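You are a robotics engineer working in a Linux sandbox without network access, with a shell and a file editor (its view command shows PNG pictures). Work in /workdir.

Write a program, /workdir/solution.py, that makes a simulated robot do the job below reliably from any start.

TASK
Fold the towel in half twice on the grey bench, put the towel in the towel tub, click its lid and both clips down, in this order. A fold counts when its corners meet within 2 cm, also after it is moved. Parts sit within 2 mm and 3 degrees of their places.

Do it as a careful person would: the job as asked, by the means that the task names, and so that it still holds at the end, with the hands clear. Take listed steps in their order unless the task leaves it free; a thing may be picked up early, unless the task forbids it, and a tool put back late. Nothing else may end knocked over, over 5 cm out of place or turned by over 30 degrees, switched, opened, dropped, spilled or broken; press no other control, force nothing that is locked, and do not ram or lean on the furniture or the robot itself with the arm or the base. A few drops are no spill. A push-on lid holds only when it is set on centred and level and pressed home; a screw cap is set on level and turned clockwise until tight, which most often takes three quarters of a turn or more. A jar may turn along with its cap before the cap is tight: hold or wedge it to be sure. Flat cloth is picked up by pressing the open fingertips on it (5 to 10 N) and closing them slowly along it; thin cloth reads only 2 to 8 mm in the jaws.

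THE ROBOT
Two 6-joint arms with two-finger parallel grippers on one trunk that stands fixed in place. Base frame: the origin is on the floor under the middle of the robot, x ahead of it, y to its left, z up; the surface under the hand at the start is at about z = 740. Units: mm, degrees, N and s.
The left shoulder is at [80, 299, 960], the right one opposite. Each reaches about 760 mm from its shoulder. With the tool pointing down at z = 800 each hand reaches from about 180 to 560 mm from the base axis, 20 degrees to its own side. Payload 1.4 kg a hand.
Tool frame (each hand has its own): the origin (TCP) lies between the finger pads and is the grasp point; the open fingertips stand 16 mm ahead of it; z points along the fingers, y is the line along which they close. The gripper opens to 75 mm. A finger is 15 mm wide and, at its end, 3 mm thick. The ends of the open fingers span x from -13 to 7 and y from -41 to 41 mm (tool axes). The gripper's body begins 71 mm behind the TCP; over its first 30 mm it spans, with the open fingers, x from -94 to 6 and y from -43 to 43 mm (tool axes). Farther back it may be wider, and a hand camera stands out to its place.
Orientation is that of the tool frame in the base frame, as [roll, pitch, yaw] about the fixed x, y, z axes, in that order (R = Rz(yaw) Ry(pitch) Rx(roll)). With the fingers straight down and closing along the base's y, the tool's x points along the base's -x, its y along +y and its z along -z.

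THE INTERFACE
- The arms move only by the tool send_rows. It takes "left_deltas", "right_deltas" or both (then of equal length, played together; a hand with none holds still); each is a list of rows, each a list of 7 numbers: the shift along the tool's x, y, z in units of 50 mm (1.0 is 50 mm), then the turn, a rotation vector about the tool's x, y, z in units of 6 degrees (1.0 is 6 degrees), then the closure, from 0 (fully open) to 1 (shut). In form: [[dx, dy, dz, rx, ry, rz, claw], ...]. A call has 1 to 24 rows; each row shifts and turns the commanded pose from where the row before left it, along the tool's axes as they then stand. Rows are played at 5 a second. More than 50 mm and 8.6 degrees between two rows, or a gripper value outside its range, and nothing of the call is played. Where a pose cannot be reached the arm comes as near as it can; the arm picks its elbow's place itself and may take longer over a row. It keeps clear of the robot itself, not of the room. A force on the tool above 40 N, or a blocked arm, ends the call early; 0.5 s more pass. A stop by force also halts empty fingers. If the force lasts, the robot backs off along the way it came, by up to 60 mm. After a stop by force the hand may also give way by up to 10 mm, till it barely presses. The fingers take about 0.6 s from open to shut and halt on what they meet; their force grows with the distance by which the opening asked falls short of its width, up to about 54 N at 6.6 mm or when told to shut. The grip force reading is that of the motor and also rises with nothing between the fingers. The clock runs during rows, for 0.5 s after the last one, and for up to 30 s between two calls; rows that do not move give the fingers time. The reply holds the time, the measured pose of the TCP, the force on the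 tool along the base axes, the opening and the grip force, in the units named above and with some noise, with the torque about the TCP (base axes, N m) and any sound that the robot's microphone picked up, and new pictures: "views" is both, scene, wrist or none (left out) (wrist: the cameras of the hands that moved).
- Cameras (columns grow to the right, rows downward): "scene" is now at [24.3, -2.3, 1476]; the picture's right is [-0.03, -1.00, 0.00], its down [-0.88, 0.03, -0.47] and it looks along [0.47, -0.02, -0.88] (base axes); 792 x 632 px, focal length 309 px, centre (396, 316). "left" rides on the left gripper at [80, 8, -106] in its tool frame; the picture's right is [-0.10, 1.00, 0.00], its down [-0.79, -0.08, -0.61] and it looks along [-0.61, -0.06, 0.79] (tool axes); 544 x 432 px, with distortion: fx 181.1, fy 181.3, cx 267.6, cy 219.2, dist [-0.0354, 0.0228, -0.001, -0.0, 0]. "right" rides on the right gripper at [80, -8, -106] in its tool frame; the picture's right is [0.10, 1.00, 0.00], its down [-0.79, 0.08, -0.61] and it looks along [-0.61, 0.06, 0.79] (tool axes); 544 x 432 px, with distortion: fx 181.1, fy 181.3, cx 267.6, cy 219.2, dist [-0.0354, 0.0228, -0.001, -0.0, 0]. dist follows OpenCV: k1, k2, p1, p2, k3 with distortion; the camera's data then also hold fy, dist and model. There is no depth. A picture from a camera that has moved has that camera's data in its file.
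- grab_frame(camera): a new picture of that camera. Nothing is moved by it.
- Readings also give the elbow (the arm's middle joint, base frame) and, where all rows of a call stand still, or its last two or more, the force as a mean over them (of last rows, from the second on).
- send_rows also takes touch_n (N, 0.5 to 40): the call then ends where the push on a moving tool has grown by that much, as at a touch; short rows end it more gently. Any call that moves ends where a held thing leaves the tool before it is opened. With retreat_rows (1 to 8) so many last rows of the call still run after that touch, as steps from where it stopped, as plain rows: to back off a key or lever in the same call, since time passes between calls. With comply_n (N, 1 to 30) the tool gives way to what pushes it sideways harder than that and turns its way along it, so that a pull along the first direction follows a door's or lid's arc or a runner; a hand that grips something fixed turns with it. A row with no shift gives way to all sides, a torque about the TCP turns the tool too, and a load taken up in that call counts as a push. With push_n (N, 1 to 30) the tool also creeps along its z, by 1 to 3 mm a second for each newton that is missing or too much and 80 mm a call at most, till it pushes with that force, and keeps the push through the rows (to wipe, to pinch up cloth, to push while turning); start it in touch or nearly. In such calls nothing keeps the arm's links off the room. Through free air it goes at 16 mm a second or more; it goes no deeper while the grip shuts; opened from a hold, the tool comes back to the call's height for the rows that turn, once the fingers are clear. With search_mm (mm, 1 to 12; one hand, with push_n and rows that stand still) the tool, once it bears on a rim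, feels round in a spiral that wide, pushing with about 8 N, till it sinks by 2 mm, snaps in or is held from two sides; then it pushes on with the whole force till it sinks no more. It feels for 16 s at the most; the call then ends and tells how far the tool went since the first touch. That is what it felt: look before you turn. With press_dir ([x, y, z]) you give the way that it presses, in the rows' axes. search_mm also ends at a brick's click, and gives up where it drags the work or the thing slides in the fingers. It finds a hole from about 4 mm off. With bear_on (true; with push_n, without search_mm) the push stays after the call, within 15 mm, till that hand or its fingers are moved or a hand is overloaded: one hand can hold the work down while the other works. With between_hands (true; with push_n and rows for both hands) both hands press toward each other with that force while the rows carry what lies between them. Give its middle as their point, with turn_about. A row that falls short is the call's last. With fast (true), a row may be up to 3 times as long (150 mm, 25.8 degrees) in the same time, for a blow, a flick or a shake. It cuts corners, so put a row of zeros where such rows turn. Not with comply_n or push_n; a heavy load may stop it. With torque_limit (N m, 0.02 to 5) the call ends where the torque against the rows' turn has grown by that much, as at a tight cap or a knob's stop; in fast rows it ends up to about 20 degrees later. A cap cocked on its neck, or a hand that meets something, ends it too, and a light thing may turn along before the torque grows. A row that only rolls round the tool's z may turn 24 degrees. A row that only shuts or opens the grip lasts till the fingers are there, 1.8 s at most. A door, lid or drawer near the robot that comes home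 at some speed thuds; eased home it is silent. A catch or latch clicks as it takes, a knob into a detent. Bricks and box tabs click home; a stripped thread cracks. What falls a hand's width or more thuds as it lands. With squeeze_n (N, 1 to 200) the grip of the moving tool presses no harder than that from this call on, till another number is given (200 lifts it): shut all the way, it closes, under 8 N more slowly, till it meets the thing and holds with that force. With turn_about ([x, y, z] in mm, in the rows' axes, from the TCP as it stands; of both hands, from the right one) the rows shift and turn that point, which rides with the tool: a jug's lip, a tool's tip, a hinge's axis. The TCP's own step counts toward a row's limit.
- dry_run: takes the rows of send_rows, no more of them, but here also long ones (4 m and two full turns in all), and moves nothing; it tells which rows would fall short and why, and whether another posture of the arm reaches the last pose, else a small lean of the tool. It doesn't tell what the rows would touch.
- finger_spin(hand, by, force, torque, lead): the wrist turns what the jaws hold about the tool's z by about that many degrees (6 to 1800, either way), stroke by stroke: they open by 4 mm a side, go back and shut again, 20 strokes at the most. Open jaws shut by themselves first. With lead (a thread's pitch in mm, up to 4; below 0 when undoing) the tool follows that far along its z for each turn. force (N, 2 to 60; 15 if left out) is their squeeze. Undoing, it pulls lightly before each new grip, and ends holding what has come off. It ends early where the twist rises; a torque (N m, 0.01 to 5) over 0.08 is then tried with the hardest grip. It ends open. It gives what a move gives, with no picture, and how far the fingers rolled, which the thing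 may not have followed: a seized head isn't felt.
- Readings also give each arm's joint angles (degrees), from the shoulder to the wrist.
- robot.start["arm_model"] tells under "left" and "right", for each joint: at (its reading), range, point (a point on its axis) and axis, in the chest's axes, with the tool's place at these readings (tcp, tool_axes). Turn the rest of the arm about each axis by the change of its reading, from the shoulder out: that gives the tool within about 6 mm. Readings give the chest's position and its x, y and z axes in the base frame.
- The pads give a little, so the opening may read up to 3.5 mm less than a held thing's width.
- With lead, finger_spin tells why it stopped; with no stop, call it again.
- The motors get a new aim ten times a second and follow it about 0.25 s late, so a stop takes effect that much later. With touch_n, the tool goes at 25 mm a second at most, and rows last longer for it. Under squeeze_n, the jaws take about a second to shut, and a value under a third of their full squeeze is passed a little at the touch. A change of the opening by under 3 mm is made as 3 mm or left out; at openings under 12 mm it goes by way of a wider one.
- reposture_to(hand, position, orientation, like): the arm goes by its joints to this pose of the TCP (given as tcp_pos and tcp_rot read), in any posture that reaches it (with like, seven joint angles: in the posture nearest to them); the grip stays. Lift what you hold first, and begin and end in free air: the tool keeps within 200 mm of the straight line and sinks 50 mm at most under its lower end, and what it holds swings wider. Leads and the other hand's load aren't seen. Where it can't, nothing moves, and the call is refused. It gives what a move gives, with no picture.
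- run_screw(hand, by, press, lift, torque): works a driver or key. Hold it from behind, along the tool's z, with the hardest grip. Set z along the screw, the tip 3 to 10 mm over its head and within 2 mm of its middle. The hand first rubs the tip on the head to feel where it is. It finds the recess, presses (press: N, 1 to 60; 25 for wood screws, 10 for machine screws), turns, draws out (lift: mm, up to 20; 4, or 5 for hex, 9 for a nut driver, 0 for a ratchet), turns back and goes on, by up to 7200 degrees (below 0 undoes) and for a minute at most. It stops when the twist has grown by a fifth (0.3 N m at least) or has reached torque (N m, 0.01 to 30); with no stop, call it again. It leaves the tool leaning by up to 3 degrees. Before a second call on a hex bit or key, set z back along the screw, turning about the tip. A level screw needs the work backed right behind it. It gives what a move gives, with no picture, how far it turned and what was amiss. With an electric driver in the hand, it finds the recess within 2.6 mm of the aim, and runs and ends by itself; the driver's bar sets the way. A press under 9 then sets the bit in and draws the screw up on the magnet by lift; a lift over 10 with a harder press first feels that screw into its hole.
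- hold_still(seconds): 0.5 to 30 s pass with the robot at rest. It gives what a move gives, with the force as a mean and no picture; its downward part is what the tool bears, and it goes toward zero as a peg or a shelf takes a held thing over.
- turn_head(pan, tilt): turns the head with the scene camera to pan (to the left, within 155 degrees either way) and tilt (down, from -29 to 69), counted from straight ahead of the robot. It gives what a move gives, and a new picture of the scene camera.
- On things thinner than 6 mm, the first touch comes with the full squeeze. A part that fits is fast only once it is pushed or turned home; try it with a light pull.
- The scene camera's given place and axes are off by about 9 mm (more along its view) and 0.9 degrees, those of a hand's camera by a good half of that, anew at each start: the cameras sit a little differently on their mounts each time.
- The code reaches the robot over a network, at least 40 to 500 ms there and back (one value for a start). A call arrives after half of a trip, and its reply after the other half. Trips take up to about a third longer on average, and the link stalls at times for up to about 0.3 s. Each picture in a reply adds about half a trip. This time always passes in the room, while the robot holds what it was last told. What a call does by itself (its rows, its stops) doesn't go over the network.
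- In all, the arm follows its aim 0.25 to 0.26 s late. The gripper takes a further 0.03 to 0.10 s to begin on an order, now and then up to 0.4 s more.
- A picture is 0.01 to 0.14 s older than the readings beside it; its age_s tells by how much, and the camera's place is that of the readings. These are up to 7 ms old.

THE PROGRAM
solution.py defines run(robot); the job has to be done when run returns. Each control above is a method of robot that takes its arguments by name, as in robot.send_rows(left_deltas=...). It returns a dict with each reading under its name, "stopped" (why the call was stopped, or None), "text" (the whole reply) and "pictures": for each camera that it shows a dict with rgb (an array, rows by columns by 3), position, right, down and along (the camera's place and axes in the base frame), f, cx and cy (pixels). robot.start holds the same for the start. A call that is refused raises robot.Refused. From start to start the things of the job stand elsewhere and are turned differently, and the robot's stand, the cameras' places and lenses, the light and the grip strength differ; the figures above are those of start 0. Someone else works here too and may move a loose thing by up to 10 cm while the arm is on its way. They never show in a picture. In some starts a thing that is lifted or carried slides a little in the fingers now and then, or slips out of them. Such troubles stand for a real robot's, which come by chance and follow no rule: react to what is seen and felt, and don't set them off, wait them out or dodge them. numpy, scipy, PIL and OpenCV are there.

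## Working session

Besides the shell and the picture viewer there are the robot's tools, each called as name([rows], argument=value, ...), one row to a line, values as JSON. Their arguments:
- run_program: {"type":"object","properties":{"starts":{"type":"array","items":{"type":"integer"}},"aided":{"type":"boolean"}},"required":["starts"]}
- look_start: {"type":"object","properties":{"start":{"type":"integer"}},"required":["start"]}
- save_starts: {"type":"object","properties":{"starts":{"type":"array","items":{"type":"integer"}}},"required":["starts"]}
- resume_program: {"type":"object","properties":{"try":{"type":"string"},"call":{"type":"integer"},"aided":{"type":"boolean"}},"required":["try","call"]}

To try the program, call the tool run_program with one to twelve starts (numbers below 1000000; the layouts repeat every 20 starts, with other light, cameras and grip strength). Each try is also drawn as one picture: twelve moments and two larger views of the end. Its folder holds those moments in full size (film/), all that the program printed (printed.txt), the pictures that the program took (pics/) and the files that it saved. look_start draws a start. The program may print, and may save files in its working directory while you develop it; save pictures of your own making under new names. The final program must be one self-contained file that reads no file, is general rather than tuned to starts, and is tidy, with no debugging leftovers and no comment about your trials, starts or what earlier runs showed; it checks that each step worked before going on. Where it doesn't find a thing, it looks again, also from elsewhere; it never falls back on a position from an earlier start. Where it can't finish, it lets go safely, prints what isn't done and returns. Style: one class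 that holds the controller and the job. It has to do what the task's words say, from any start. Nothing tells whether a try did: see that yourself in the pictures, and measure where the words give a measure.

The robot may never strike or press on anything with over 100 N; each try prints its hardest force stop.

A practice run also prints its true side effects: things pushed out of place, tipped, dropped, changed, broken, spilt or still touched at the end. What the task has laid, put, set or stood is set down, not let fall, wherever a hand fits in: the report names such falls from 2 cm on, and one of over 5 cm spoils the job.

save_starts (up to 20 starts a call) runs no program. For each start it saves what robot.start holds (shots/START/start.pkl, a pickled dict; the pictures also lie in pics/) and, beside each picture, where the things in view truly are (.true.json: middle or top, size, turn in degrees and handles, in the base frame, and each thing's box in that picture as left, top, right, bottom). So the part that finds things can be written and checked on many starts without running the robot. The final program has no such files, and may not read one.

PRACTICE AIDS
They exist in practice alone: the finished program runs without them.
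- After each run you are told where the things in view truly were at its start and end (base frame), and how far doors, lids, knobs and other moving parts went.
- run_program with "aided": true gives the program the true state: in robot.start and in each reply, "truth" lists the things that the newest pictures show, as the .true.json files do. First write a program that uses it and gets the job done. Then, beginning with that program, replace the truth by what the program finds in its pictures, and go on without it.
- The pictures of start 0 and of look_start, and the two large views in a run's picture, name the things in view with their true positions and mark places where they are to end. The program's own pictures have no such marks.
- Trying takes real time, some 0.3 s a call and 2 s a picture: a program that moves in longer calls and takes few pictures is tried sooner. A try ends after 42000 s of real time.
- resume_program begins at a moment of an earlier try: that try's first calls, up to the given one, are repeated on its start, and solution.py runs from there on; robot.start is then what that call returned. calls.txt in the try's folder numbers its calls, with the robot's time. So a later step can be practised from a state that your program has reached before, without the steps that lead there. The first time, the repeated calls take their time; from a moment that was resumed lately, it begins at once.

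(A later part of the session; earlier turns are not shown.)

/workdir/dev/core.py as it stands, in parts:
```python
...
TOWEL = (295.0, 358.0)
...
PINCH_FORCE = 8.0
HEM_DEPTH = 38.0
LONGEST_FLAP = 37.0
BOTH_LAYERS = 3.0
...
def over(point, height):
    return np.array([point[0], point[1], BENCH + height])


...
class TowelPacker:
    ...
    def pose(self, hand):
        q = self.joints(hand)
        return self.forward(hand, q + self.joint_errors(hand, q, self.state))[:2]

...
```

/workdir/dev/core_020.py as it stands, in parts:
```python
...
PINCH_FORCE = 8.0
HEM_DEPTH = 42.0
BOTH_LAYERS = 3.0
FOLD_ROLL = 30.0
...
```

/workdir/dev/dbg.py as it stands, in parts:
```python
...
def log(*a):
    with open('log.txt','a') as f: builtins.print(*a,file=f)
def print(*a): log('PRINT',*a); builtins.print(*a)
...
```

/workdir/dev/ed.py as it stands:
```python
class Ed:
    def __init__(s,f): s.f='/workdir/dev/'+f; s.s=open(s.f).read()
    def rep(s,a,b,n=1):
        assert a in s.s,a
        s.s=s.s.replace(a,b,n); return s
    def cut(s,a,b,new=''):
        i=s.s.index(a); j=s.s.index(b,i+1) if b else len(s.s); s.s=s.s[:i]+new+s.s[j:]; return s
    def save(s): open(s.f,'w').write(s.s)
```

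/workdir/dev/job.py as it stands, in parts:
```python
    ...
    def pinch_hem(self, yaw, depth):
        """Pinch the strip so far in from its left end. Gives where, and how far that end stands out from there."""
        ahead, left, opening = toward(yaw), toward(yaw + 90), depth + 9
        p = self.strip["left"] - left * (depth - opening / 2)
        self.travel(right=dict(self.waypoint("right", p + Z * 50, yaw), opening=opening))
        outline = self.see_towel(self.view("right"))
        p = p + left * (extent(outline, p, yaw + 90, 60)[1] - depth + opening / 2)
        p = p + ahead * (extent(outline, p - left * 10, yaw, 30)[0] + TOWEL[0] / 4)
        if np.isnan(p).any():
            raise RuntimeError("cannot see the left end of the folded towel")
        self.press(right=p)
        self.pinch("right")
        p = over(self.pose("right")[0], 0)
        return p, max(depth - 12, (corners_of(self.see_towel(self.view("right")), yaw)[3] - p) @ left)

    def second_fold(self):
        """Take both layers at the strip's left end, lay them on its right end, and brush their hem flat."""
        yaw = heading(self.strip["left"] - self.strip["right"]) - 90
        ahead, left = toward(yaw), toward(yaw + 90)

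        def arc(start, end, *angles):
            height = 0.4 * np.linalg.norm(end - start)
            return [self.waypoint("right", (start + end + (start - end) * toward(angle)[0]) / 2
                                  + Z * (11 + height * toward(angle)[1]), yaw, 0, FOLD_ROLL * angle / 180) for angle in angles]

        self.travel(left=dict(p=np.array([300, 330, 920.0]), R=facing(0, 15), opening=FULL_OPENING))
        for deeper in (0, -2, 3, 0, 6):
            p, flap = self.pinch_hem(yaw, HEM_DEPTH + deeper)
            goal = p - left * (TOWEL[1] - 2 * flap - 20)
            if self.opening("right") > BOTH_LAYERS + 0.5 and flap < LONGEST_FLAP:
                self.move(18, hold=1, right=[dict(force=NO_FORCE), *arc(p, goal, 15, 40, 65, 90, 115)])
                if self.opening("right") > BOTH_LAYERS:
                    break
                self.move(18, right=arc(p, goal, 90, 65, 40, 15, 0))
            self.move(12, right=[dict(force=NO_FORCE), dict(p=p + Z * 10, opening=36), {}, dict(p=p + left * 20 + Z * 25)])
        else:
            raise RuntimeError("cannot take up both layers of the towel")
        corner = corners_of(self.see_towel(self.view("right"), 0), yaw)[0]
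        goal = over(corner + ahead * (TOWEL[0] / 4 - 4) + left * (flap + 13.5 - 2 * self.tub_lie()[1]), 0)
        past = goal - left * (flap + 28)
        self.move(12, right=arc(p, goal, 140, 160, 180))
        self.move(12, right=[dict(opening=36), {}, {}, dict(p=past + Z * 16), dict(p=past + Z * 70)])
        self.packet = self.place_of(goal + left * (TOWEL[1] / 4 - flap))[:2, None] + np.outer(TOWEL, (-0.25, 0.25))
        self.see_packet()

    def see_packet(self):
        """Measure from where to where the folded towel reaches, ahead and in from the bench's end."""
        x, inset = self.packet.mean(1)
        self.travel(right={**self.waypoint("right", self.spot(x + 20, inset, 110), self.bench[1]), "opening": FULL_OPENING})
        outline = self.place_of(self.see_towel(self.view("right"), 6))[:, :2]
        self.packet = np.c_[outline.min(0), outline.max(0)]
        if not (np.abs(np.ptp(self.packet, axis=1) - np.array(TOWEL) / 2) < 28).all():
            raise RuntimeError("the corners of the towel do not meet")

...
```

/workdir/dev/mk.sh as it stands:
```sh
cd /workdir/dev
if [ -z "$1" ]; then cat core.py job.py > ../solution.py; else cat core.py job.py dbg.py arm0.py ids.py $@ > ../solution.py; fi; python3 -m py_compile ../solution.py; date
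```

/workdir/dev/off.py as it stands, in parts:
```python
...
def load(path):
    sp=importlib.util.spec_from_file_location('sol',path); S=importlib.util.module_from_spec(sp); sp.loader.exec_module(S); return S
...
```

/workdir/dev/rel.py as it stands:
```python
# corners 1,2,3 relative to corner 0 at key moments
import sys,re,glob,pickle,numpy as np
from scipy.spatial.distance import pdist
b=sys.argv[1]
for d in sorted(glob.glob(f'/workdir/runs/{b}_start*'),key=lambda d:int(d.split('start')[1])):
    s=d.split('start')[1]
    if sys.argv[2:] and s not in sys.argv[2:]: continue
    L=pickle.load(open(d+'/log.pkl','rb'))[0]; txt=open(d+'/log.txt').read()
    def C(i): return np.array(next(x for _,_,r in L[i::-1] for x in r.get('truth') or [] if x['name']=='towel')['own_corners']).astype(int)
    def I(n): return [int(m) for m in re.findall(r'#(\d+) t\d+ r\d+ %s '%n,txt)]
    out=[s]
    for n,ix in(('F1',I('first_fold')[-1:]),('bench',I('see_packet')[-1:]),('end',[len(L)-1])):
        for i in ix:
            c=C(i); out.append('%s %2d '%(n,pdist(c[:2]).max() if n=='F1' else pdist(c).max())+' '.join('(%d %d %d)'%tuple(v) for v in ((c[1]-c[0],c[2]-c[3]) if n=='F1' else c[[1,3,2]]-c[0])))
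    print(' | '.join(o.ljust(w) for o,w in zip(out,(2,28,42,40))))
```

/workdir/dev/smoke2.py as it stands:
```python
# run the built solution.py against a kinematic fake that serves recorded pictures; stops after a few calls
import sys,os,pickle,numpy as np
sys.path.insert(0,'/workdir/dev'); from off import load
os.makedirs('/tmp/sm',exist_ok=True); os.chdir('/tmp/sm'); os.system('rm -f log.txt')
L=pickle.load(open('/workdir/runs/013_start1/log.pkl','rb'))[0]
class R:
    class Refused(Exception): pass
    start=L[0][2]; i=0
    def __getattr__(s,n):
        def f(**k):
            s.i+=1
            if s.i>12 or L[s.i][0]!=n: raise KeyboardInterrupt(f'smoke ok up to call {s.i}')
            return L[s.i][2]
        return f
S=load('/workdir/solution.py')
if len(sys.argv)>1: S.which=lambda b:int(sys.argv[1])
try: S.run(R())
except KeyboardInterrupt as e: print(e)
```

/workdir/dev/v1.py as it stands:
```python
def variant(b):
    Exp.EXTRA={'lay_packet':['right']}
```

```bash
cd /workdir/dev; python3 - <<'E'
from ed import Ed
e=Ed('job.py')
e.rep('''Gives where, and how far that end stands out from there."""''','''Gives where the fingertips then are."""''')
e.cut('        p = over(self.pose("right")[0], 0)\n        return p, max(depth','\n    def second_fold','        return over(self.pose("right")[0], 0)\n')
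e.rep('for deeper in (0, -2, 3, 0, 6):','for deeper in (0, 2, 5, 2):')
e.rep('p, flap = self.pinch_hem(yaw, HEM_DEPTH + deeper)','p, flap = self.pinch_hem(yaw, HEM_DEPTH + deeper), HEM_FLAP + deeper')
e.rep('> BOTH_LAYERS + 0.5 and flap < LONGEST_FLAP:','> BOTH_LAYERS:')
e.rep('''        if not (np.abs(np.ptp(self.packet, axis=1) - np.array(TOWEL) / 2) < 28).all():
''','''        wider, longer = np.ptp(self.packet, axis=1) - np.array(TOWEL) / 2
        hangs_over = self.packet[1, 0] < -10
        if abs(wider) > 28 or not (-70 if hangs_over else -28) < longer < 28:
''')
e.save()
Ed('core.py').rep('HEM_DEPTH = 38.0\nLONGEST_FLAP = 37.0','HEM_DEPTH = 42.0\nHEM_FLAP = 30.0').save()
E
sed -i "s/^wrap('pinch_hem'.*/wrap('pinch_hem',lambda s,a,r:short(((r,0),s.opening('right'))))/" dbg.py; grep -n "pinch_hem" mock.py fake.py; sed -n '/def pinch_hem/,/def slide_packet/p' job.py
```

```text
    def pinch_hem(self, yaw, depth):
        """Pinch the strip so far in from its left end. Gives where the fingertips then are."""
        ahead, left, opening = toward(yaw), toward(yaw + 90), depth + 9
        p = self.strip["left"] - left * (depth - opening / 2)
        self.travel(right=dict(self.waypoint("right", p + Z * 50, yaw), opening=opening))
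        outline = self.see_towel(self.view("right"))
        p = p + left * (extent(outline, p, yaw + 90, 60)[1] - depth + opening / 2)
        p = p + ahead * (extent(outline, p - left * 10, yaw, 30)[0] + TOWEL[0] / 4)
        if np.isnan(p).any():
            raise RuntimeError("cannot see the left end of the folded towel")
        self.press(right=p)
        self.pinch("right")
        return over(self.pose("right")[0], 0)

    def second_fold(self):
        """Take both layers at the strip's left end, lay them on its right end, and brush their hem flat."""
        yaw = heading(self.strip["left"] - self.strip["right"]) - 90
        ahead, left = toward(yaw), toward(yaw + 90)

        def arc(start, end, *angles):
            height = 0.4 * np.linalg.norm(end - start)
            return [self.waypoint("right", (start + end + (start - end) * toward(angle)[0]) / 2
                                  + Z * (11 + height * toward(angle)[1]), yaw, 0, FOLD_ROLL * angle / 180) for angle in angles]

        self.travel(left=dict(p=np.array([300, 330, 920.0]), R=facing(0, 15), opening=FULL_OPENING))
        for deeper in (0, 2, 5, 2):
            p, flap = self.pinch_hem(yaw, HEM_DEPTH + deeper), HEM_FLAP + deeper
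            goal = p - left * (TOWEL[1] - 2 * flap - 20)
            if self.opening("right") > BOTH_LAYERS:
                self.move(18, hold=1, right=[dict(force=NO_FORCE), *arc(p, goal, 15, 40, 65, 90, 115)])
                if self.opening("right") > BOTH_LAYERS:
                    break
                self.move(18, right=arc(p, goal, 90, 65, 40, 15, 0))
            self.move(12, right=[dict(force=NO_FORCE), dict(p=p + Z * 10, opening=36), {}, dict(p=p + left * 20 + Z * 25)])
        else:
            raise RuntimeError("cannot take up both layers of the towel")
        corner = corners_of(self.see_towel(self.view("right"), 0), yaw)[0]
        goal = over(corner + ahead * (TOWEL[0] / 4 - 4) + left * (flap + 13.5 - 2 * self.tub_lie()[1]), 0)
        past = goal - left * (flap + 28)
        self.move(12, right=arc(p, goal, 140, 160, 180))
        self.move(12, right=[dict(opening=36), {}, {}, dict(p=past + Z * 16), dict(p=past + Z * 70)])
        self.packet = self.place_of(goal + left * (TOWEL[1] / 4 - flap))[:2, None] + np.outer(TOWEL, (-0.25, 0.25))
        self.see_packet()

    def see_packet(self):
        """Measure from where to where the folded towel reaches, ahead and in from the bench's end."""
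        x, inset = self.packet.mean(1)
        self.travel(right={**self.waypoint("right", self.spot(x + 20, inset, 110), self.bench[1]), "opening": FULL_OPENING})
        outline = self.place_of(self.see_towel(self.view("right"), 6))[:, :2]
        self.packet = np.c_[outline.min(0), outline.max(0)]
        wider, longer = np.ptp(self.packet, axis=1) - np.array(TOWEL) / 2
        hangs_over = self.packet[1, 0] < -10
        if abs(wider) > 28 or not (-70 if hangs_over else -28) < longer < 28:
            raise RuntimeError("the corners of the towel do not meet")

    def slide_packet(self, overhang=OVERHANG):
```

```bash
cd /workdir/dev; cat > mv2.py <<'E'
import re,glob,sys,numpy as np
n=0
for b in sys.argv[1:]:
  for d in sorted(glob.glob(f'/workdir/runs/{b}_start*')):
    last={}; n+=1; held=False
    for l in open(d+'/log.txt'):
        if not l.startswith('#'): continue
        step=l.split()[3]
        if step=='set_lid': break
        for k in('tub','lid'):
            m=re.search(r' %s\((\S+) (\S+) (\S+) (\S+)'%k,l)
            if m:
                p=np.array(m.groups(),float)
                if k in last and np.linalg.norm(p[:2]-last[k][:2])>6 and not(k=='tub' and step=='fetch_tub'): print(d[-11:].replace('_start','/'),k,l.split()[0],step,last[k][[0,1,3]],'->',p[[0,1,3]])
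                last[k]=p
print(n)
E
python3 mv2.py 018 019 020 025 026 027
```

```text
018/23 tub #48 take_tub [652. 154.  69.] -> [643.  73.  69.]
018/28 lid #60 take_handle [334. 210. -97.] -> [404. 218. -92.]
018/29 tub #40 take_tub [ 657.  331. -100.] -> [ 667.  264. -100.]
018/33 tub #42 take_tub [643. 328.  -7.] -> [665. 282.  -7.]
018/33 tub #43 release [665. 282.  -7.] -> [666. 276.  -6.]
020/47 tub #43 take_tub [595. 138.  -3.] -> [569.  84.  -4.]
025/68 lid #79 take_handle [334. 210. -97.] -> [396. 236. -98.]
025/77 tub #41 take_tub [607. 186. -84.] -> [608. 180. -83.]
026/62 tub #53 take_tub [569. 120.  92.] -> [551.  46.  92.]
026/73 lid #52 press [387. 300. -92.] -> [387. 308. -92.]
026/73 lid #58 release [386. 311. -92.] -> [386. 330. -92.]
027/19 lid #6 drag_towel [356. 150. -92.] -> [304. 175. -91.]
66
```

```bash
cd /workdir/dev; sh mk.sh v1.py; python3 smoke2.py | tail -1; python3 mock.py 0 15 2>&1 | cut -c1-150; cp core.py core_028.py; cp job.py job_028.py
```

```text
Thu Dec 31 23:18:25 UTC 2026
smoke ok up to call 9
0 t221 home [-11.   0.] 0 ['lay_packet: T*[380. -65.] tilt 15/14', 'set_lid: lid [  0.  -0. -51.] 0']
15 t244 home [-11.   0.] -0 ['second_fold: jump left [503.6   5.7 887.8] [ -1.3 -16.7  30.6 -14.5   2.4   6.1]', 'lay_packet: T*[439. -97.] tilt 15/14
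```

run_program(starts=[78,79,80,82,83,85,87,90,93,96,97,99], aided=true)

```text
start 78: the program ran to its end; ended at 322 s after 128 calls; force stops 0; side effects: none; picture: runs/028_start78/film.png
truly, at the start (base frame, mm): towel middle [460.0, -4.0, 742.0], its own corners [[305.0, -170.0, 743.0], [585.0, -190.0, 741.0], [621.0, 160.0, 741.0], [327.0, 182.0, 741.0]], 94% lying open; grey bench top [519.0, 450.0, 740.0], turned -90.0 degrees; towel tub top [646.0, 409.0, 744.0], turned -101.0 degrees; towel tub middle [646.0, 409.0, 769.0], turned -101.0 degrees; blue tub lid middle [390.0, 349.0, 758.0], turned -89.0 degrees; right tub clip middle [392.0, 216.0, 754.0], turned to 99.9 degrees (shut 0.0, open 100.0); left tub clip middle [388.0, 482.0, 754.0], turned to 99.9 degrees (shut 0.0, open 100.0); crumpled t-shirt middle [422.0, 645.0, 770.0], its own corners (two of the hem, then the upper outer ends) [[345.0, 665.0, 742.0], [411.0, 616.0, 744.0], [410.0, 559.0, 741.0], [367.0, 734.0, 741.0]], the middle of its top edge [521.0, 620.0, 749.0], 18% lying open
truly, at the end (base frame, mm): grey bench top [519.0, 450.0, 740.0], turned -90.0 degrees; towel tub middle [646.0, 408.0, 769.0], turned -101.0 degrees; blue tub lid middle [646.0, 408.0, 808.0], turned -101.0 degrees; crumpled t-shirt middle [422.0, 645.0, 770.0], its own corners (two of the hem, then the upper outer ends) [[345.0, 665.0, 742.0], [411.0, 616.0, 744.0], [410.0, 559.0, 741.0], [367.0, 734.0, 741.0]], the middle of its top edge [521.0, 620.0, 749.0], 18% lying open
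truly, parts that move: right tub clip turns from 0 (shut) to 100 (open) degrees: 99.9 at the start, -0 to 99.9 on the way, -0 at the end; left tub clip turns from 0 (shut) to 100 (open) degrees: 99.9 at the start, -0 to 99.9 on the way, -0 at the end; mailer right front ear turns from 90 (shut) to 0 (open) degrees: -0 at the start, -0 to -0 on the way, -0 at the end; mailer front wall turns from 90 (shut) to 0 (open) degrees: 0 at the start, 0 to 0 on the way, 0 at the end
The towel lies folded in the tub, and the lid and both clips are down.

start 79: the program ran to its end; ended at 263 s after 112 calls; force stops 0; side effects: none; picture: runs/028_start79/film.png
truly, at the start (base frame, mm): towel middle [370.0, -190.0, 742.0], its own corners [[233.0, -372.0, 743.0], [513.0, -362.0, 741.0], [513.0, -11.0, 741.0], [218.0, -19.0, 741.0]], 94% lying open; grey bench top [469.0, 250.0, 740.0], turned -90.0 degrees; towel tub top [620.0, 154.0, 744.0], turned -92.0 degrees; towel tub middle [620.0, 154.0, 769.0], turned -92.0 degrees; blue tub lid middle [355.0, 149.0, 758.0], turned -92.0 degrees; right tub clip middle [351.0, 17.0, 754.0], turned to 99.9 degrees (shut 0.0, open 100.0); left tub clip middle [359.0, 282.0, 754.0], turned to 99.9 degrees (shut 0.0, open 100.0); crumpled t-shirt middle [372.0, 445.0, 770.0], its own corners (two of the hem, then the upper outer ends) [[295.0, 465.0, 742.0], [361.0, 416.0, 744.0], [360.0, 359.0, 741.0], [317.0, 534.0, 741.0]], the middle of its top edge [471.0, 420.0, 749.0], 18% lying open
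truly, at the end (base frame, mm): grey bench top [469.0, 250.0, 740.0], turned -90.0 degrees; towel tub middle [605.0, 153.0, 769.0], turned -92.0 degrees; blue tub lid middle [605.0, 153.0, 808.0], turned -92.0 degrees; crumpled t-shirt middle [372.0, 445.0, 770.0], its own corners (two of the hem, then the upper outer ends) [[295.0, 465.0, 742.0], [361.0, 416.0, 744.0], [360.0, 359.0, 741.0], [317.0, 534.0, 741.0]], the middle of its top edge [471.0, 420.0, 749.0], 18% lying open; folded orange t-shirt middle [372.0, 735.0, 771.0], turned -89.0 degrees; folded orange t-shirt middle [381.0, 728.0, 750.0], turned -91.0 degrees
truly, parts that move: right tub clip turns from 0 (shut) to 100 (open) degrees: 99.9 at the start, -0 to 99.9 on the way, -0 at the end; left tub clip turns from 0 (shut) to 100 (open) degrees: 99.9 at the start, -0 to 99.9 on the way, -0 at the end
The towel lies folded in the tub, and the lid and both clips are down.

start 80: the program ran to its end; ended at 274 s after 127 calls; force stops 0; side effects: none; picture: runs/028_start80/film.png
truly, at the start (base frame, mm): towel middle [389.0, -105.0, 742.0], its own corners [[247.0, -282.0, 743.0], [527.0, -281.0, 741.0], [538.0, 70.0, 741.0], [243.0, 71.0, 741.0]], 95% lying open; grey bench top [469.0, 350.0, 740.0], turned -90.0 degrees; towel tub top [608.0, 284.0, 744.0], turned -103.0 degrees; towel tub middle [608.0, 284.0, 769.0], turned -103.0 degrees; blue tub lid middle [340.0, 230.0, 758.0], turned 95.0 degrees; left tub clip middle [352.0, 98.0, 754.0], turned to 99.8 degrees (shut 0.0, open 100.0); crumpled t-shirt middle [372.0, 545.0, 770.0], its own corners (two of the hem, then the upper outer ends) [[295.0, 565.0, 742.0], [361.0, 516.0, 744.0], [360.0,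 459.0, 741.0], [317.0, 634.0, 741.0]], the middle of its top edge [471.0, 520.0, 749.0], 18% lying open; right tub clip middle [328.0, 362.0, 754.0], turned to 99.8 degrees (shut 0.0, open 100.0); folded orange t-shirt middle [372.0, 835.0, 771.0], turned -89.0 degrees
truly, at the end (base frame, mm): grey bench top [469.0, 350.0, 740.0], turned -90.0 degrees; towel tub middle [601.0, 270.0, 769.0], turned -103.0 degrees; blue tub lid middle [601.0, 270.0, 808.0], turned 77.0 degrees; crumpled t-shirt middle [372.0, 545.0, 770.0], its own corners (two of the hem, then the upper outer ends) [[295.0, 565.0, 742.0], [361.0, 516.0, 744.0], [360.0, 459.0, 741.0], [317.0, 634.0, 741.0]], the middle of its top edge [471.0, 520.0, 749.0], 18% lying open; folded orange t-shirt middle [372.0, 835.0, 771.0], turned -89.0 degrees; folded orange t-shirt middle [381.0, 828.0, 750.0], turned -91.0 degrees; right tub clip middle [628.0, 388.0, 785.0], turned to -0.0 degrees (shut 0.0, open 100.0)
truly, parts that move: left tub clip turns from 0 (shut) to 100 (open) degrees: 99.8 at the start, -0 to 99.8 on the way, -0 at the end; right tub clip turns from 0 (shut) to 100 (open) degrees: 99.8 at the start, -0 to 99.8 on the way, -0 at the end
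The towel lies folded in the tub, and the lid and both clips are down.

start 82: the program ran to its end; ended at 288 s after 117 calls; force stops 0; side effects: none; picture: runs/028_start82/film.png
truly, at the start (base frame, mm): towel middle [339.0, -205.0, 742.0], its own corners [[197.0, -382.0, 743.0], [477.0, -381.0, 741.0], [488.0, -30.0, 741.0], [193.0, -29.0, 741.0]], 95% lying open; grey bench top [419.0, 250.0, 740.0], turned -90.0 degrees; towel tub top [569.0, 120.0, 744.0], turned 92.0 degrees; towel tub middle [569.0, 120.0, 769.0], turned 92.0 degrees; blue tub lid middle [284.0, 181.0, 758.0], turned -87.0 degrees; right tub clip middle [290.0, 49.0, 754.0], turned to 99.9 degrees (shut 0.0, open 100.0); left tub clip middle [278.0, 313.0, 754.0], turned to 99.9 degrees (shut 0.0, open 100.0); crumpled t-shirt middle [322.0, 445.0, 770.0], its own corners (two of the hem, then the upper outer ends) [[245.0, 465.0, 742.0], [311.0, 416.0, 744.0], [310.0, 359.0, 741.0], [267.0, 534.0, 741.0]], the middle of its top edge [421.0, 420.0, 749.0], 18% lying open
truly, at the end (base frame, mm): grey bench top [419.0, 250.0, 740.0], turned -90.0 degrees; towel tub middle [560.0, 106.0, 769.0], turned 90.0 degrees; blue tub lid middle [560.0, 106.0, 808.0], turned -90.0 degrees; crumpled t-shirt middle [322.0, 445.0, 770.0], its own corners (two of the hem, then the upper outer ends) [[245.0, 465.0, 742.0], [311.0, 416.0, 744.0], [310.0, 359.0, 741.0], [267.0, 534.0, 741.0]], the middle of its top edge [421.0, 420.0, 749.0], 18% lying open; folded orange t-shirt middle [322.0, 735.0, 771.0], turned -89.0 degrees; folded orange t-shirt middle [331.0, 728.0, 750.0], turned -91.0 degrees
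truly, parts that move: right tub clip turns from 0 (shut) to 100 (open) degrees: 99.9 at the start, -0 to 99.9 on the way, -0 at the end; left tub clip turns from 0 (shut) to 100 (open) degrees: 99.9 at the start, -0 to 99.9 on the way, -0 at the end
The towel lies folded in the tub, and the lid and both clips are down.

start 83: the program ran to its end; ended at 276 s after 117 calls; force stops 0; side effects: none; picture: runs/028_start83/film.png
truly, at the start (base frame, mm): towel middle [463.0, -212.0, 742.0], its own corners [[319.0, -388.0, 743.0], [600.0, -389.0, 741.0], [613.0, -38.0, 741.0], [318.0, -35.0, 741.0]], 95% lying open; grey bench top [519.0, 250.0, 740.0], turned -90.0 degrees; towel tub top [652.0, 154.0, 744.0], turned 69.0 degrees; towel tub middle [652.0, 154.0, 769.0], turned 69.0 degrees; blue tub lid middle [389.0, 155.0, 758.0], turned -90.0 degrees; left tub clip middle [389.0, 288.0, 754.0], turned to 99.9 degrees (shut 0.0, open 100.0); right tub clip middle [389.0, 22.0, 754.0], turned to 99.9 degrees (shut 0.0, open 100.0); crumpled t-shirt middle [422.0, 445.0, 770.0], its own corners (two of the hem, then the upper outer ends) [[345.0, 465.0, 742.0], [411.0, 416.0, 744.0], [410.0, 359.0, 741.0], [367.0, 534.0, 741.0]], the middle of its top edge [521.0, 420.0, 749.0], 18% lying open
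truly, at the end (base frame, mm): grey bench top [519.0, 250.0, 740.0], turned -90.0 degrees; towel tub middle [648.0, 138.0, 769.0], turned 67.0 degrees; blue tub lid middle [648.0, 138.0, 808.0], turned -112.0 degrees; crumpled t-shirt middle [422.0, 445.0, 770.0], its own corners (two of the hem, then the upper outer ends) [[345.0, 465.0, 742.0], [411.0, 416.0, 744.0], [410.0, 359.0, 741.0], [367.0, 534.0, 741.0]], the middle of its top edge [521.0, 420.0, 749.0], 18% lying open; folded orange t-shirt middle [422.0, 735.0, 771.0], turned -89.0 degrees; folded orange t-shirt middle [431.0, 728.0, 750.0], turned -91.0 degrees
truly, parts that move: left tub clip turns from 0 (shut) to 100 (open) degrees: 99.9 at the start, -0 to 99.9 on the way, -0 at the end; right tub clip turns from 0 (shut) to 100 (open) degrees: 99.9 at the start, -0 to 99.9 on the way, -0 at the end; mailer right front ear turns from 90 (shut) to 0 (open) degrees: -0 at the start, -0 to -0 on the way, -0 at the end; mailer front wall turns from 90 (shut) to 0 (open) degrees: 0 at the start, 0 to 0 on the way, 0 at the end
The towel lies folded in the tub, and the lid and both clips are down.

start 85: the program ran to its end; ended at 293 s after 113 calls; force stops 0; side effects: none; picture: runs/028_start85/film.png
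truly, at the start (base frame, mm): towel middle [407.0, -41.0, 742.0], its own corners [[253.0, -208.0, 743.0], [532.0, -227.0, 741.0], [568.0, 123.0, 741.0], [273.0, 145.0, 741.0]], 94% lying open; grey bench top [519.0, 400.0, 740.0], turned -90.0 degrees; towel tub top [672.0, 378.0, 744.0], turned -8.0 degrees; towel tub middle [672.0, 378.0, 769.0], turned -8.0 degrees; blue tub lid middle [380.0, 329.0, 758.0], turned -95.0 degrees; right tub clip middle [369.0, 197.0, 754.0], turned to 99.9 degrees (shut 0.0, open 100.0); left tub clip middle [391.0, 461.0, 754.0], turned to 99.9 degrees (shut 0.0, open 100.0); crumpled t-shirt middle [422.0, 595.0, 770.0], its own corners (two of the hem, then the upper outer ends) [[345.0, 615.0, 742.0], [411.0, 566.0, 744.0], [410.0, 509.0, 741.0], [367.0, 684.0, 741.0]], the middle of its top edge [521.0, 570.0, 749.0], 18% lying open
truly, at the end (base frame, mm): grey bench top [519.0, 400.0, 740.0], turned -90.0 degrees; towel tub top [665.0, 377.0, 744.0], turned -9.0 degrees; towel tub middle [665.0, 377.0, 769.0], turned -9.0 degrees; blue tub lid middle [665.0, 377.0, 808.0], turned -10.0 degrees; crumpled t-shirt middle [422.0, 595.0, 770.0], its own corners (two of the hem, then the upper outer ends) [[345.0, 615.0, 742.0], [411.0, 566.0, 744.0], [410.0, 509.0, 741.0], [367.0, 684.0, 741.0]], the middle of its top edge [521.0, 570.0, 749.0], 18% lying open; left tub clip middle [546.0, 397.0, 785.0], turned to -0.0 degrees (shut 0.0, open 100.0); folded orange t-shirt middle [422.0, 885.0, 771.0], turned -89.0 degrees; folded orange t-shirt middle [431.0, 878.0, 750.0], turned -91.0 degrees
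truly, parts that move: right tub clip turns from 0 (shut) to 100 (open) degrees: 99.9 at the start, -0 to 99.9 on the way, -0 at the end; left tub clip turns from 0 (shut) to 100 (open) degrees: 99.9 at the start, -0 to 99.9 on the way, -0 at the end; mailer front wall turns from 90 (shut) to 0 (open) degrees: 0 at the start, 0 to 0 on the way, 0 at the end
The towel lies folded in the tub, and the lid and both clips are down.

start 87: the program ran to its end; ended at 262 s after 118 calls; force stops 0; side effects: none; picture: runs/028_start87/film.png
truly, at the start (base frame, mm): towel middle [389.0, -155.0, 742.0], its own corners [[247.0, -332.0, 743.0], [527.0, -331.0, 741.0], [538.0, 20.0, 741.0], [243.0, 21.0, 741.0]], 95% lying open; grey bench top [469.0, 300.0, 740.0], turned -90.0 degrees; towel tub top [595.0, 138.0, 744.0], turned -3.0 degrees; towel tub middle [595.0, 138.0, 769.0], turned -3.0 degrees; blue tub lid middle [339.0, 156.0, 758.0], turned -94.0 degrees; right tub clip middle [331.0, 24.0, 754.0], turned to 99.9 degrees (shut 0.0, open 100.0); left tub clip middle [347.0, 289.0, 754.0], turned to 99.9 degrees (shut 0.0, open 100.0); crumpled t-shirt middle [372.0, 495.0, 770.0], its own corners (two of the hem, then the upper outer ends) [[295.0, 515.0, 742.0], [361.0, 466.0, 744.0], [360.0, 409.0, 741.0], [317.0, 584.0, 741.0]], the middle of its top edge [471.0, 470.0, 749.0], 18% lying open
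truly, at the end (base frame, mm): grey bench top [469.0, 300.0, 740.0], turned -90.0 degrees; towel tub middle [580.0, 141.0, 769.0], turned -3.0 degrees; blue tub lid middle [580.0, 141.0, 808.0], turned -3.0 degrees; crumpled t-shirt middle [372.0, 495.0, 770.0], its own corners (two of the hem, then the upper outer ends) [[295.0, 515.0, 742.0], [361.0, 466.0, 744.0], [360.0, 409.0, 741.0], [317.0, 584.0, 741.0]], the middle of its top edge [471.0, 470.0, 749.0], 18% lying open; folded orange t-shirt middle [381.0, 778.0, 750.0], turned -91.0 degrees
truly, parts that move: right tub clip turns from 0 (shut) to 100 (open) degrees: 99.9 at the start, -0 to 99.9 on the way, -0 at the end; left tub clip turns from 0 (shut) to 100 (open) degrees: 99.9 at the start, -0 to 99.9 on the way, -0 at the end
The towel lies folded in the tub, and the lid and both clips are down.

start 90: the program ran to its end; ended at 274 s after 111 calls; force stops 0; side effects: none; picture: runs/028_start90/film.png
truly, at the start (base frame, mm): towel middle [401.0, -167.0, 742.0], its own corners [[258.0, -343.0, 743.0], [539.0, -343.0, 741.0], [550.0, 8.0, 741.0], [255.0, 10.0, 741.0]], 93% lying open; grey bench top [469.0, 300.0, 740.0], turned -90.0 degrees; towel tub top [584.0, 193.0, 744.0], turned 93.0 degrees; towel tub middle [584.0, 193.0, 769.0], turned 93.0 degrees; blue tub lid middle [340.0, 162.0, 758.0], turned -87.0 degrees; right tub clip middle [347.0, 30.0, 754.0], turned to 99.9 degrees (shut 0.0, open 100.0); crumpled t-shirt middle [372.0, 495.0, 770.0], its own corners (two of the hem, then the upper outer ends) [[295.0, 515.0, 742.0], [361.0, 466.0, 744.0], [360.0, 409.0, 741.0], [317.0, 584.0, 741.0]], the middle of its top edge [471.0, 470.0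, 749.0], 18% lying open; left tub clip middle [334.0, 294.0, 754.0], turned to 99.9 degrees (shut 0.0, open 100.0); folded orange t-shirt middle [372.0, 785.0, 771.0], turned -89.0 degrees; folded orange t-shirt middle [381.0, 778.0, 750.0], turned -91.0 degrees
truly, at the end (base frame, mm): grey bench top [469.0, 300.0, 740.0], turned -90.0 degrees; towel tub middle [571.0, 188.0, 769.0], turned 93.0 degrees; blue tub lid middle [571.0, 188.0, 808.0], turned -87.0 degrees; crumpled t-shirt middle [372.0, 495.0, 770.0], its own corners (two of the hem, then the upper outer ends) [[295.0, 515.0, 742.0], [361.0, 466.0, 744.0], [360.0, 409.0, 741.0], [317.0, 584.0, 741.0]], the middle of its top edge [471.0, 470.0, 749.0], 18% lying open; folded orange t-shirt middle [372.0, 785.0, 771.0], turned -89.0 degrees; folded orange t-shirt middle [381.0, 778.0, 750.0], turned -91.0 degrees; left tub clip middle [564.0, 308.0, 785.0], turned to -0.0 degrees (shut 0.0, open 100.0)
truly, parts that move: right tub clip turns from 0 (shut) to 100 (open) degrees: 99.9 at the start, -0 to 99.9 on the way, -0 at the end; left tub clip turns from 0 (shut) to 100 (open) degrees: 99.9 at the start, -0 to 99.9 on the way, -0 at the end
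The towel lies folded in the tub, and the lid and both clips are down.

start 93: the program ran to its end; ended at 29 s after 15 calls; force stops 0; side effects: none; picture: runs/028_start93/film.png
truly, at the start (base frame, mm): towel middle [405.0, -31.0, 742.0], its own corners [[252.0, -199.0, 743.0], [532.0, -215.0, 741.0], [564.0, 135.0, 741.0], [270.0, 153.0, 741.0]], 94% lying open; grey bench top [519.0, 400.0, 740.0], turned -90.0 degrees; towel tub top [643.0, 328.0, 744.0], turned -7.0 degrees; towel tub middle [643.0, 328.0, 769.0], turned -7.0 degrees; blue tub lid middle [387.0, 296.0, 758.0], turned -92.0 degrees; right tub clip middle [382.0, 163.0, 754.0], turned to 99.9 degrees (shut 0.0, open 100.0); left tub clip middle [392.0, 428.0, 754.0], turned to 99.9 degrees (shut 0.0, open 100.0); crumpled t-shirt middle [422.0, 595.0, 770.0], its own corners (two of the hem, then the upper outer ends) [[345.0, 615.0, 742.0], [411.0, 566.0, 744.0], [410.0, 509.0, 741.0], [367.0, 684.0, 741.0]], the middle of its top edge [521.0, 570.0, 749.0], 18% lying open
truly, at the end (base frame, mm): towel middle [405.0, -31.0, 742.0], its own corners [[252.0, -199.0, 743.0], [532.0, -215.0, 741.0], [564.0, 135.0, 741.0], [270.0, 153.0, 741.0]], 94% lying open; grey bench top [519.0, 400.0, 740.0], turned -90.0 degrees; towel tub top [643.0, 328.0, 744.0], turned -7.0 degrees; towel tub middle [643.0, 328.0, 769.0], turned -7.0 degrees; blue tub lid middle [387.0, 296.0, 758.0], turned -92.0 degrees; crumpled t-shirt middle [422.0, 595.0, 770.0], its own corners (two of the hem, then the upper outer ends) [[345.0, 615.0, 742.0], [411.0, 566.0, 744.0], [410.0, 509.0, 741.0], [367.0, 684.0, 741.0]], the middle of its top edge [521.0, 570.0, 749.0], 18%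 lying open; left tub clip middle [392.0, 428.0, 754.0], turned to 99.9 degrees (shut 0.0, open 100.0); folded orange t-shirt middle [422.0, 885.0, 771.0], turned -89.0 degrees; folded orange t-shirt middle [431.0, 878.0, 750.0], turned -91.0 degrees
truly, parts that move: right tub clip turns from 0 (shut) to 100 (open) degrees: 99.9 at the start, 99.9 to 99.9 on the way, 99.9 at the end; left tub clip turns from 0 (shut) to 100 (open) degrees: 99.9 at the start, 99.9 to 99.9 on the way, 99.9 at the end
Stopped: cannot find the tub. Not done: find the things, fold the towel once, fold it again, put it in the tub, click the lid on, click both clips down, slide the tub back.

start 96: the program ran to its end; ended at 257 s after 123 calls; force stops 0; side effects: none; picture: runs/028_start96/film.png
truly, at the start (base frame, mm): towel middle [395.0, -116.0, 742.0], its own corners [[253.0, -294.0, 743.0], [534.0, -292.0, 741.0], [543.0, 59.0, 741.0], [248.0, 59.0, 741.0]], 93% lying open; grey bench top [469.0, 350.0, 740.0], turned -90.0 degrees; towel tub top [600.0, 267.0, 744.0], turned -85.0 degrees; towel tub middle [600.0, 267.0, 769.0], turned -85.0 degrees; blue tub lid middle [336.0, 231.0, 758.0], turned 84.0 degrees; left tub clip middle [322.0, 99.0, 754.0], turned to 99.8 degrees (shut 0.0, open 100.0); crumpled t-shirt middle [372.0, 545.0, 770.0], its own corners (two of the hem, then the upper outer ends) [[295.0, 565.0, 742.0], [361.0, 516.0, 744.0], [360.0, 459.0, 741.0], [317.0, 634.0, 741.0]], the middle of its top edge [471.0, 520.0, 749.0], 18% lying open; right tub clip middle [350.0, 363.0, 754.0], turned to 99.8 degrees (shut 0.0, open 100.0); folded orange t-shirt middle [372.0, 835.0, 771.0], turned -89.0 degrees
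truly, at the end (base frame, mm): grey bench top [469.0, 350.0, 740.0], turned -90.0 degrees; towel tub middle [584.0, 257.0, 769.0], turned -84.0 degrees; blue tub lid middle [584.0, 257.0, 808.0], turned 96.0 degrees; crumpled t-shirt middle [372.0, 545.0, 770.0], its own corners (two of the hem, then the upper outer ends) [[295.0, 565.0, 742.0], [361.0, 516.0, 744.0], [360.0, 459.0, 741.0], [317.0, 634.0, 741.0]], the middle of its top edge [471.0, 520.0, 749.0], 18% lying open; folded orange t-shirt middle [372.0, 835.0, 771.0], turned -89.0 degrees; folded orange t-shirt middle [381.0, 828.0, 750.0], turned -91.0 degrees; right tub clip middle [571.0, 377.0, 785.0], turned to -0.0 degrees (shut 0.0, open 100.0)
truly, parts that move: left tub clip turns from 0 (shut) to 100 (open) degrees: 99.8 at the start, -0 to 99.8 on the way, -0 at the end; right tub clip turns from 0 (shut) to 100 (open) degrees: 99.8 at the start, -0 to 99.8 on the way, -0 at the end
The towel lies folded in the tub, and the lid and both clips are down.

start 97: the program ran to its end; ended at 294 s after 118 calls; force stops 0; side effects: none; picture: runs/028_start97/film.png
truly, at the start (base frame, mm): towel middle [428.0, -167.0, 742.0], its own corners [[268.0, -328.0, 743.0], [547.0, -357.0, 741.0], [594.0, -9.0, 741.0], [301.0, 23.0, 741.0]], 94% lying open; grey bench top [469.0, 250.0, 740.0], turned -90.0 degrees; towel tub top [607.0, 186.0, 744.0], turned -84.0 degrees; towel tub middle [607.0, 186.0, 769.0], turned -84.0 degrees; blue tub lid middle [346.0, 156.0, 758.0], turned -89.0 degrees; crumpled t-shirt middle [372.0, 445.0, 770.0], its own corners (two of the hem, then the upper outer ends) [[295.0, 465.0, 742.0], [361.0, 416.0, 744.0], [360.0,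 359.0, 741.0], [317.0, 534.0, 741.0]], the middle of its top edge [471.0, 420.0, 749.0], 18% lying open; right tub clip middle [349.0, 23.0, 754.0], turned to 99.9 degrees (shut 0.0, open 100.0); left tub clip middle [343.0, 288.0, 754.0], turned to 99.9 degrees (shut 0.0, open 100.0); folded orange t-shirt middle [372.0, 735.0, 771.0], turned -89.0 degrees; folded orange t-shirt middle [381.0, 728.0, 750.0], turned -91.0 degrees
truly, at the end (base frame, mm): grey bench top [469.0, 250.0, 740.0], turned -90.0 degrees; towel tub middle [595.0, 183.0, 769.0], turned -83.0 degrees; blue tub lid middle [595.0, 183.0, 808.0], turned -83.0 degrees; crumpled t-shirt middle [372.0, 445.0, 770.0], its own corners (two of the hem, then the upper outer ends) [[295.0, 465.0, 742.0], [361.0, 416.0, 744.0], [360.0, 359.0, 741.0], [317.0, 534.0, 741.0]], the middle of its top edge [471.0, 420.0, 749.0], 18% lying open; folded orange t-shirt middle [372.0, 735.0, 771.0], turned -89.0 degrees; folded orange t-shirt middle [381.0, 728.0, 750.0], turned -91.0 degrees
truly, parts that move: right tub clip turns from 0 (shut) to 100 (open) degrees: 99.9 at the start, -0 to 99.9 on the way, -0 at the end; left tub clip turns from 0 (shut) to 100 (open) degrees: 99.9 at the start, -0 to 99.9 on the way, -0 at the end
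The towel lies folded in the tub, and the lid and both clips are down.

start 99: the program ran to its end; ended at 249 s after 110 calls; force stops 0; side effects: none; picture: runs/028_start99/film.png
truly, at the start (base frame, mm): towel middle [370.0, -190.0, 742.0], its own corners [[233.0, -372.0, 743.0], [513.0, -362.0, 741.0], [513.0, -11.0, 741.0], [218.0, -19.0, 741.0]], 94% lying open; grey bench top [469.0, 250.0, 740.0], turned -90.0 degrees; towel tub top [620.0, 154.0, 744.0], turned -92.0 degrees; towel tub middle [620.0, 154.0, 769.0], turned -92.0 degrees; blue tub lid middle [355.0, 149.0, 758.0], turned -92.0 degrees; crumpled t-shirt middle [372.0, 445.0, 770.0], its own corners (two of the hem, then the upper outer ends) [[295.0, 465.0, 742.0], [361.0, 416.0, 744.0], [360.0, 359.0, 741.0], [317.0, 534.0, 741.0]], the middle of its top edge [471.0, 420.0, 749.0], 18% lying open; left tub clip middle [359.0, 282.0, 754.0], turned to 99.9 degrees (shut 0.0, open 100.0); right tub clip middle [351.0, 17.0, 754.0], turned to 99.9 degrees (shut 0.0, open 100.0); folded orange t-shirt middle [372.0, 735.0, 771.0], turned -89.0 degrees; folded orange t-shirt middle [381.0, 728.0, 750.0], turned -91.0 degrees
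truly, at the end (base frame, mm): grey bench top [469.0, 250.0, 740.0], turned -90.0 degrees; towel tub middle [606.0, 146.0, 769.0], turned -92.0 degrees; blue tub lid middle [606.0, 146.0, 808.0], turned -92.0 degrees; crumpled t-shirt middle [372.0, 445.0, 770.0], its own corners (two of the hem, then the upper outer ends) [[295.0, 465.0, 742.0], [361.0, 416.0, 744.0], [360.0, 359.0, 741.0], [317.0, 534.0, 741.0]], the middle of its top edge [471.0, 420.0, 749.0], 18% lying open; folded orange t-shirt middle [372.0, 735.0, 771.0], turned -89.0 degrees; folded orange t-shirt middle [381.0, 728.0, 750.0], turned -91.0 degrees
truly, parts that move: left tub clip turns from 0 (shut) to 100 (open) degrees: 99.9 at the start, -0 to 99.9 on the way, -0 at the end; right tub clip turns from 0 (shut) to 100 (open) degrees: 99.9 at the start, 0 to 99.9 on the way, -0 at the end
The towel lies folded in the tub, and the lid and both clips are down.
```

```bash
cd /workdir/dev; python3 rel.py 028; python3 f2.py 028 | cut -c5-; head -12 ../runs/028_start93/log.txt | cut -c1-170; python3 - <<'E'
import pickle,numpy as np
from PIL import Image
L=pickle.load(open('/workdir/runs/028_start93/log.pkl','rb'))[0]
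ims=[r['pictures']['scene']['rgb'] for n,k,r in L if n=='grab_frame']
Image.fromarray(np.uint8(ims[0])).crop((220,160,540,400)).resize((960,720),Image.BICUBIC).save('/workdir/pics/z.png')
E
```

```text
78 | F1  9 (3 6 -6) (6 6 -1)      | bench 12 (3 4 -6) (1 -2 1) (4 6 6)         | end 14 (1 2 -8) (-1 9 -2) (3 14 -1)     
79 | F1  5 (3 1 -5) (4 3 -1)      | bench 10 (3 2 -5) (-1 0 2) (1 5 5)         | end  9 (2 1 -4) (-2 3 1) (0 7 3)        
80 | F1  6 (3 2 -5) (5 3 -1)      | bench 17 (3 1 -5) (1 1 2) (5 5 12)         | end 11 (3 1 -4) (1 8 1) (4 11 2)        
82 | F1  7 (7 1 -3) (5 4 0)       | bench 17 (6 1 -4) (1 -1 5) (4 5 13)        | end 11 (8 -6 -4) (1 0 2) (5 2 3)        
83 | F1  7 (4 4 -5) (3 2 -1)      | bench 13 (4 4 -4) (2 -1 2) (3 4 9)         | end  9 (2 3 -5) (0 5 1) (2 9 2)         
85 | F1  7 (5 3 -5) (5 4 -1)      | bench 13 (5 2 -3) (-6 -4 3) (-1 1 5)       | end 21 (5 -1 3) (-13 10 -1) (-10 9 -3)  
87 | F1  7 (6 4 -3) (3 6 -2)      | bench 19 (6 3 -4) (-4 3 6) (-2 8 13)       | end 13 (6 -2 2) (-6 2 -1) (-4 0 -3)     
90 | F1  6 (4 2 -4) (8 4 0)       | bench 19 (3 3 -4) (5 -4 2) (11 2 14)       | end 11 (2 3 -4) (4 3 1) (10 5 2)        
93 | end 457 (280 -16 -2) (18 352 -2) (312 334 -2)
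96 | F1  6 (3 3 -5) (4 3 -1)      | bench 16 (4 3 -4) (-1 -1 2) (3 5 12)       | end  8 (3 2 -5) (-2 2 1) (0 5 2)        
97 | F1  7 (6 1 -5) (5 1 -1)      | bench 15 (5 1 -6) (1 0 1) (4 6 9)          | end 13 (3 0 -4) (1 8 0) (5 12 2)        
99 | F1  7 (5 1 -5) (8 5 -1)      | bench 11 (5 2 -4) (3 -4 3) (8 1 7)         | end  8 (4 2 -4) (2 0 2) (6 5 3)         
78 hem [12  7] x 77 moved [11  7  9] o 4.7 4.3 mid [30 31] end [23 16] [41 49] z 11 drag -31 res [ 5 -2] [5 1]
79 hem [20 17] x 71 moved [9 5 7] o 4.5 4.3 mid [33 32] end [30 24] [14 23] z 8 drag -39 res [ 3 -1] [2 0]
80 hem [14 11] x 69 moved [9 6 7] o 4.8 4.4 mid [29 29] end [22 19] [14 24] z 9 drag -35 res [-9 -8] [6 2]
82 hem [13  9] x 78 moved [7 5 7] o 4.7 4.4 mid [26 25] end [19 15] [14 22] z 11 drag -24 res [-8 -5] [5 1]
83 hem [11  9] x 76 moved [9 8 8] o 4.8 4.5 mid [29 28] end [23 18] [15 22] z 10 drag -43 res [ 1 -1] [4 2]
85 hem [20 16] x 76 moved [9 5 7] o 4.4 4.2 mid [33 33] end [24 21] [31 38] z 14 drag -9 res [ 1 -4] [ 0 -4]
87 hem [19 13] x 81 moved [11  6 10] o 4.3 4.3 mid [29 28] end [28 22] [12 21] z 10 drag -19 res [ -9 -11] [ 1 -2]
90 hem [19 15] x 84 moved [6 4 6] o 4.4 4.2 mid [32 33] end [27 26] [18 26] z 13 drag -4 res [ 2 -5] [12  6]
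96 hem [19 16] x 86 moved [7 5 6] o 4.6 4.3 mid [34 34] end [28 26] [17 25] z 10 drag -25 res [ 5 -1] [ 3 -1]
97 hem [21 20] x 68 moved [9 7 7] o 4.6 4.1 mid [35 36] end [30 27] [16 24] z 8 drag -30 res [-7 -5] [5 0]
99 hem [20 16] x 74 moved [6 4 7] o 4.2 4.2 mid [32 33] end [28 27] [16 24] z 13 drag -11 res [ 2 -4] [8 2]
#1 t5 r14 park  l(259 558 241) e3 o75.0 r(260 -563 241) e3 o75.0 | d 280 294 352 351 x457 c0(252 -199 743) c3(270 153 741) top 764 tub(643 328 769 -7.0 0) lid(387 296 750
    refine (scene (lid) 0.82)(401 302 -0.00 0.00 0.00 88)
    refine (scene (tub) 0)(662 338 -7.0)
    refine (scene (tub) 0)(655 288 -7.0)
    refine (scene (tub) 0)(660 335 -7.0)
    refine (scene (tub) 0)(662 338 -7.0)
    refine (scene (tub) 0)(660 338 -7.0)
PRINT Stopped: cannot find the tub. Not done: find the things, fold the towel once, fold it again, put it in the tub, click the lid on, click both clips down, slide the t
#11 t22 r78 release  l(261 558 316) e5 o75.0 | 
#12 t24 r83 park  l(259 558 242) e3 o75.0 | 
#13 t26 r90 release  r(260 -561 313) e7 o75.0 | 
#14 t28 r95 park  r(261 -561 238) e3 o75.0 | 
```

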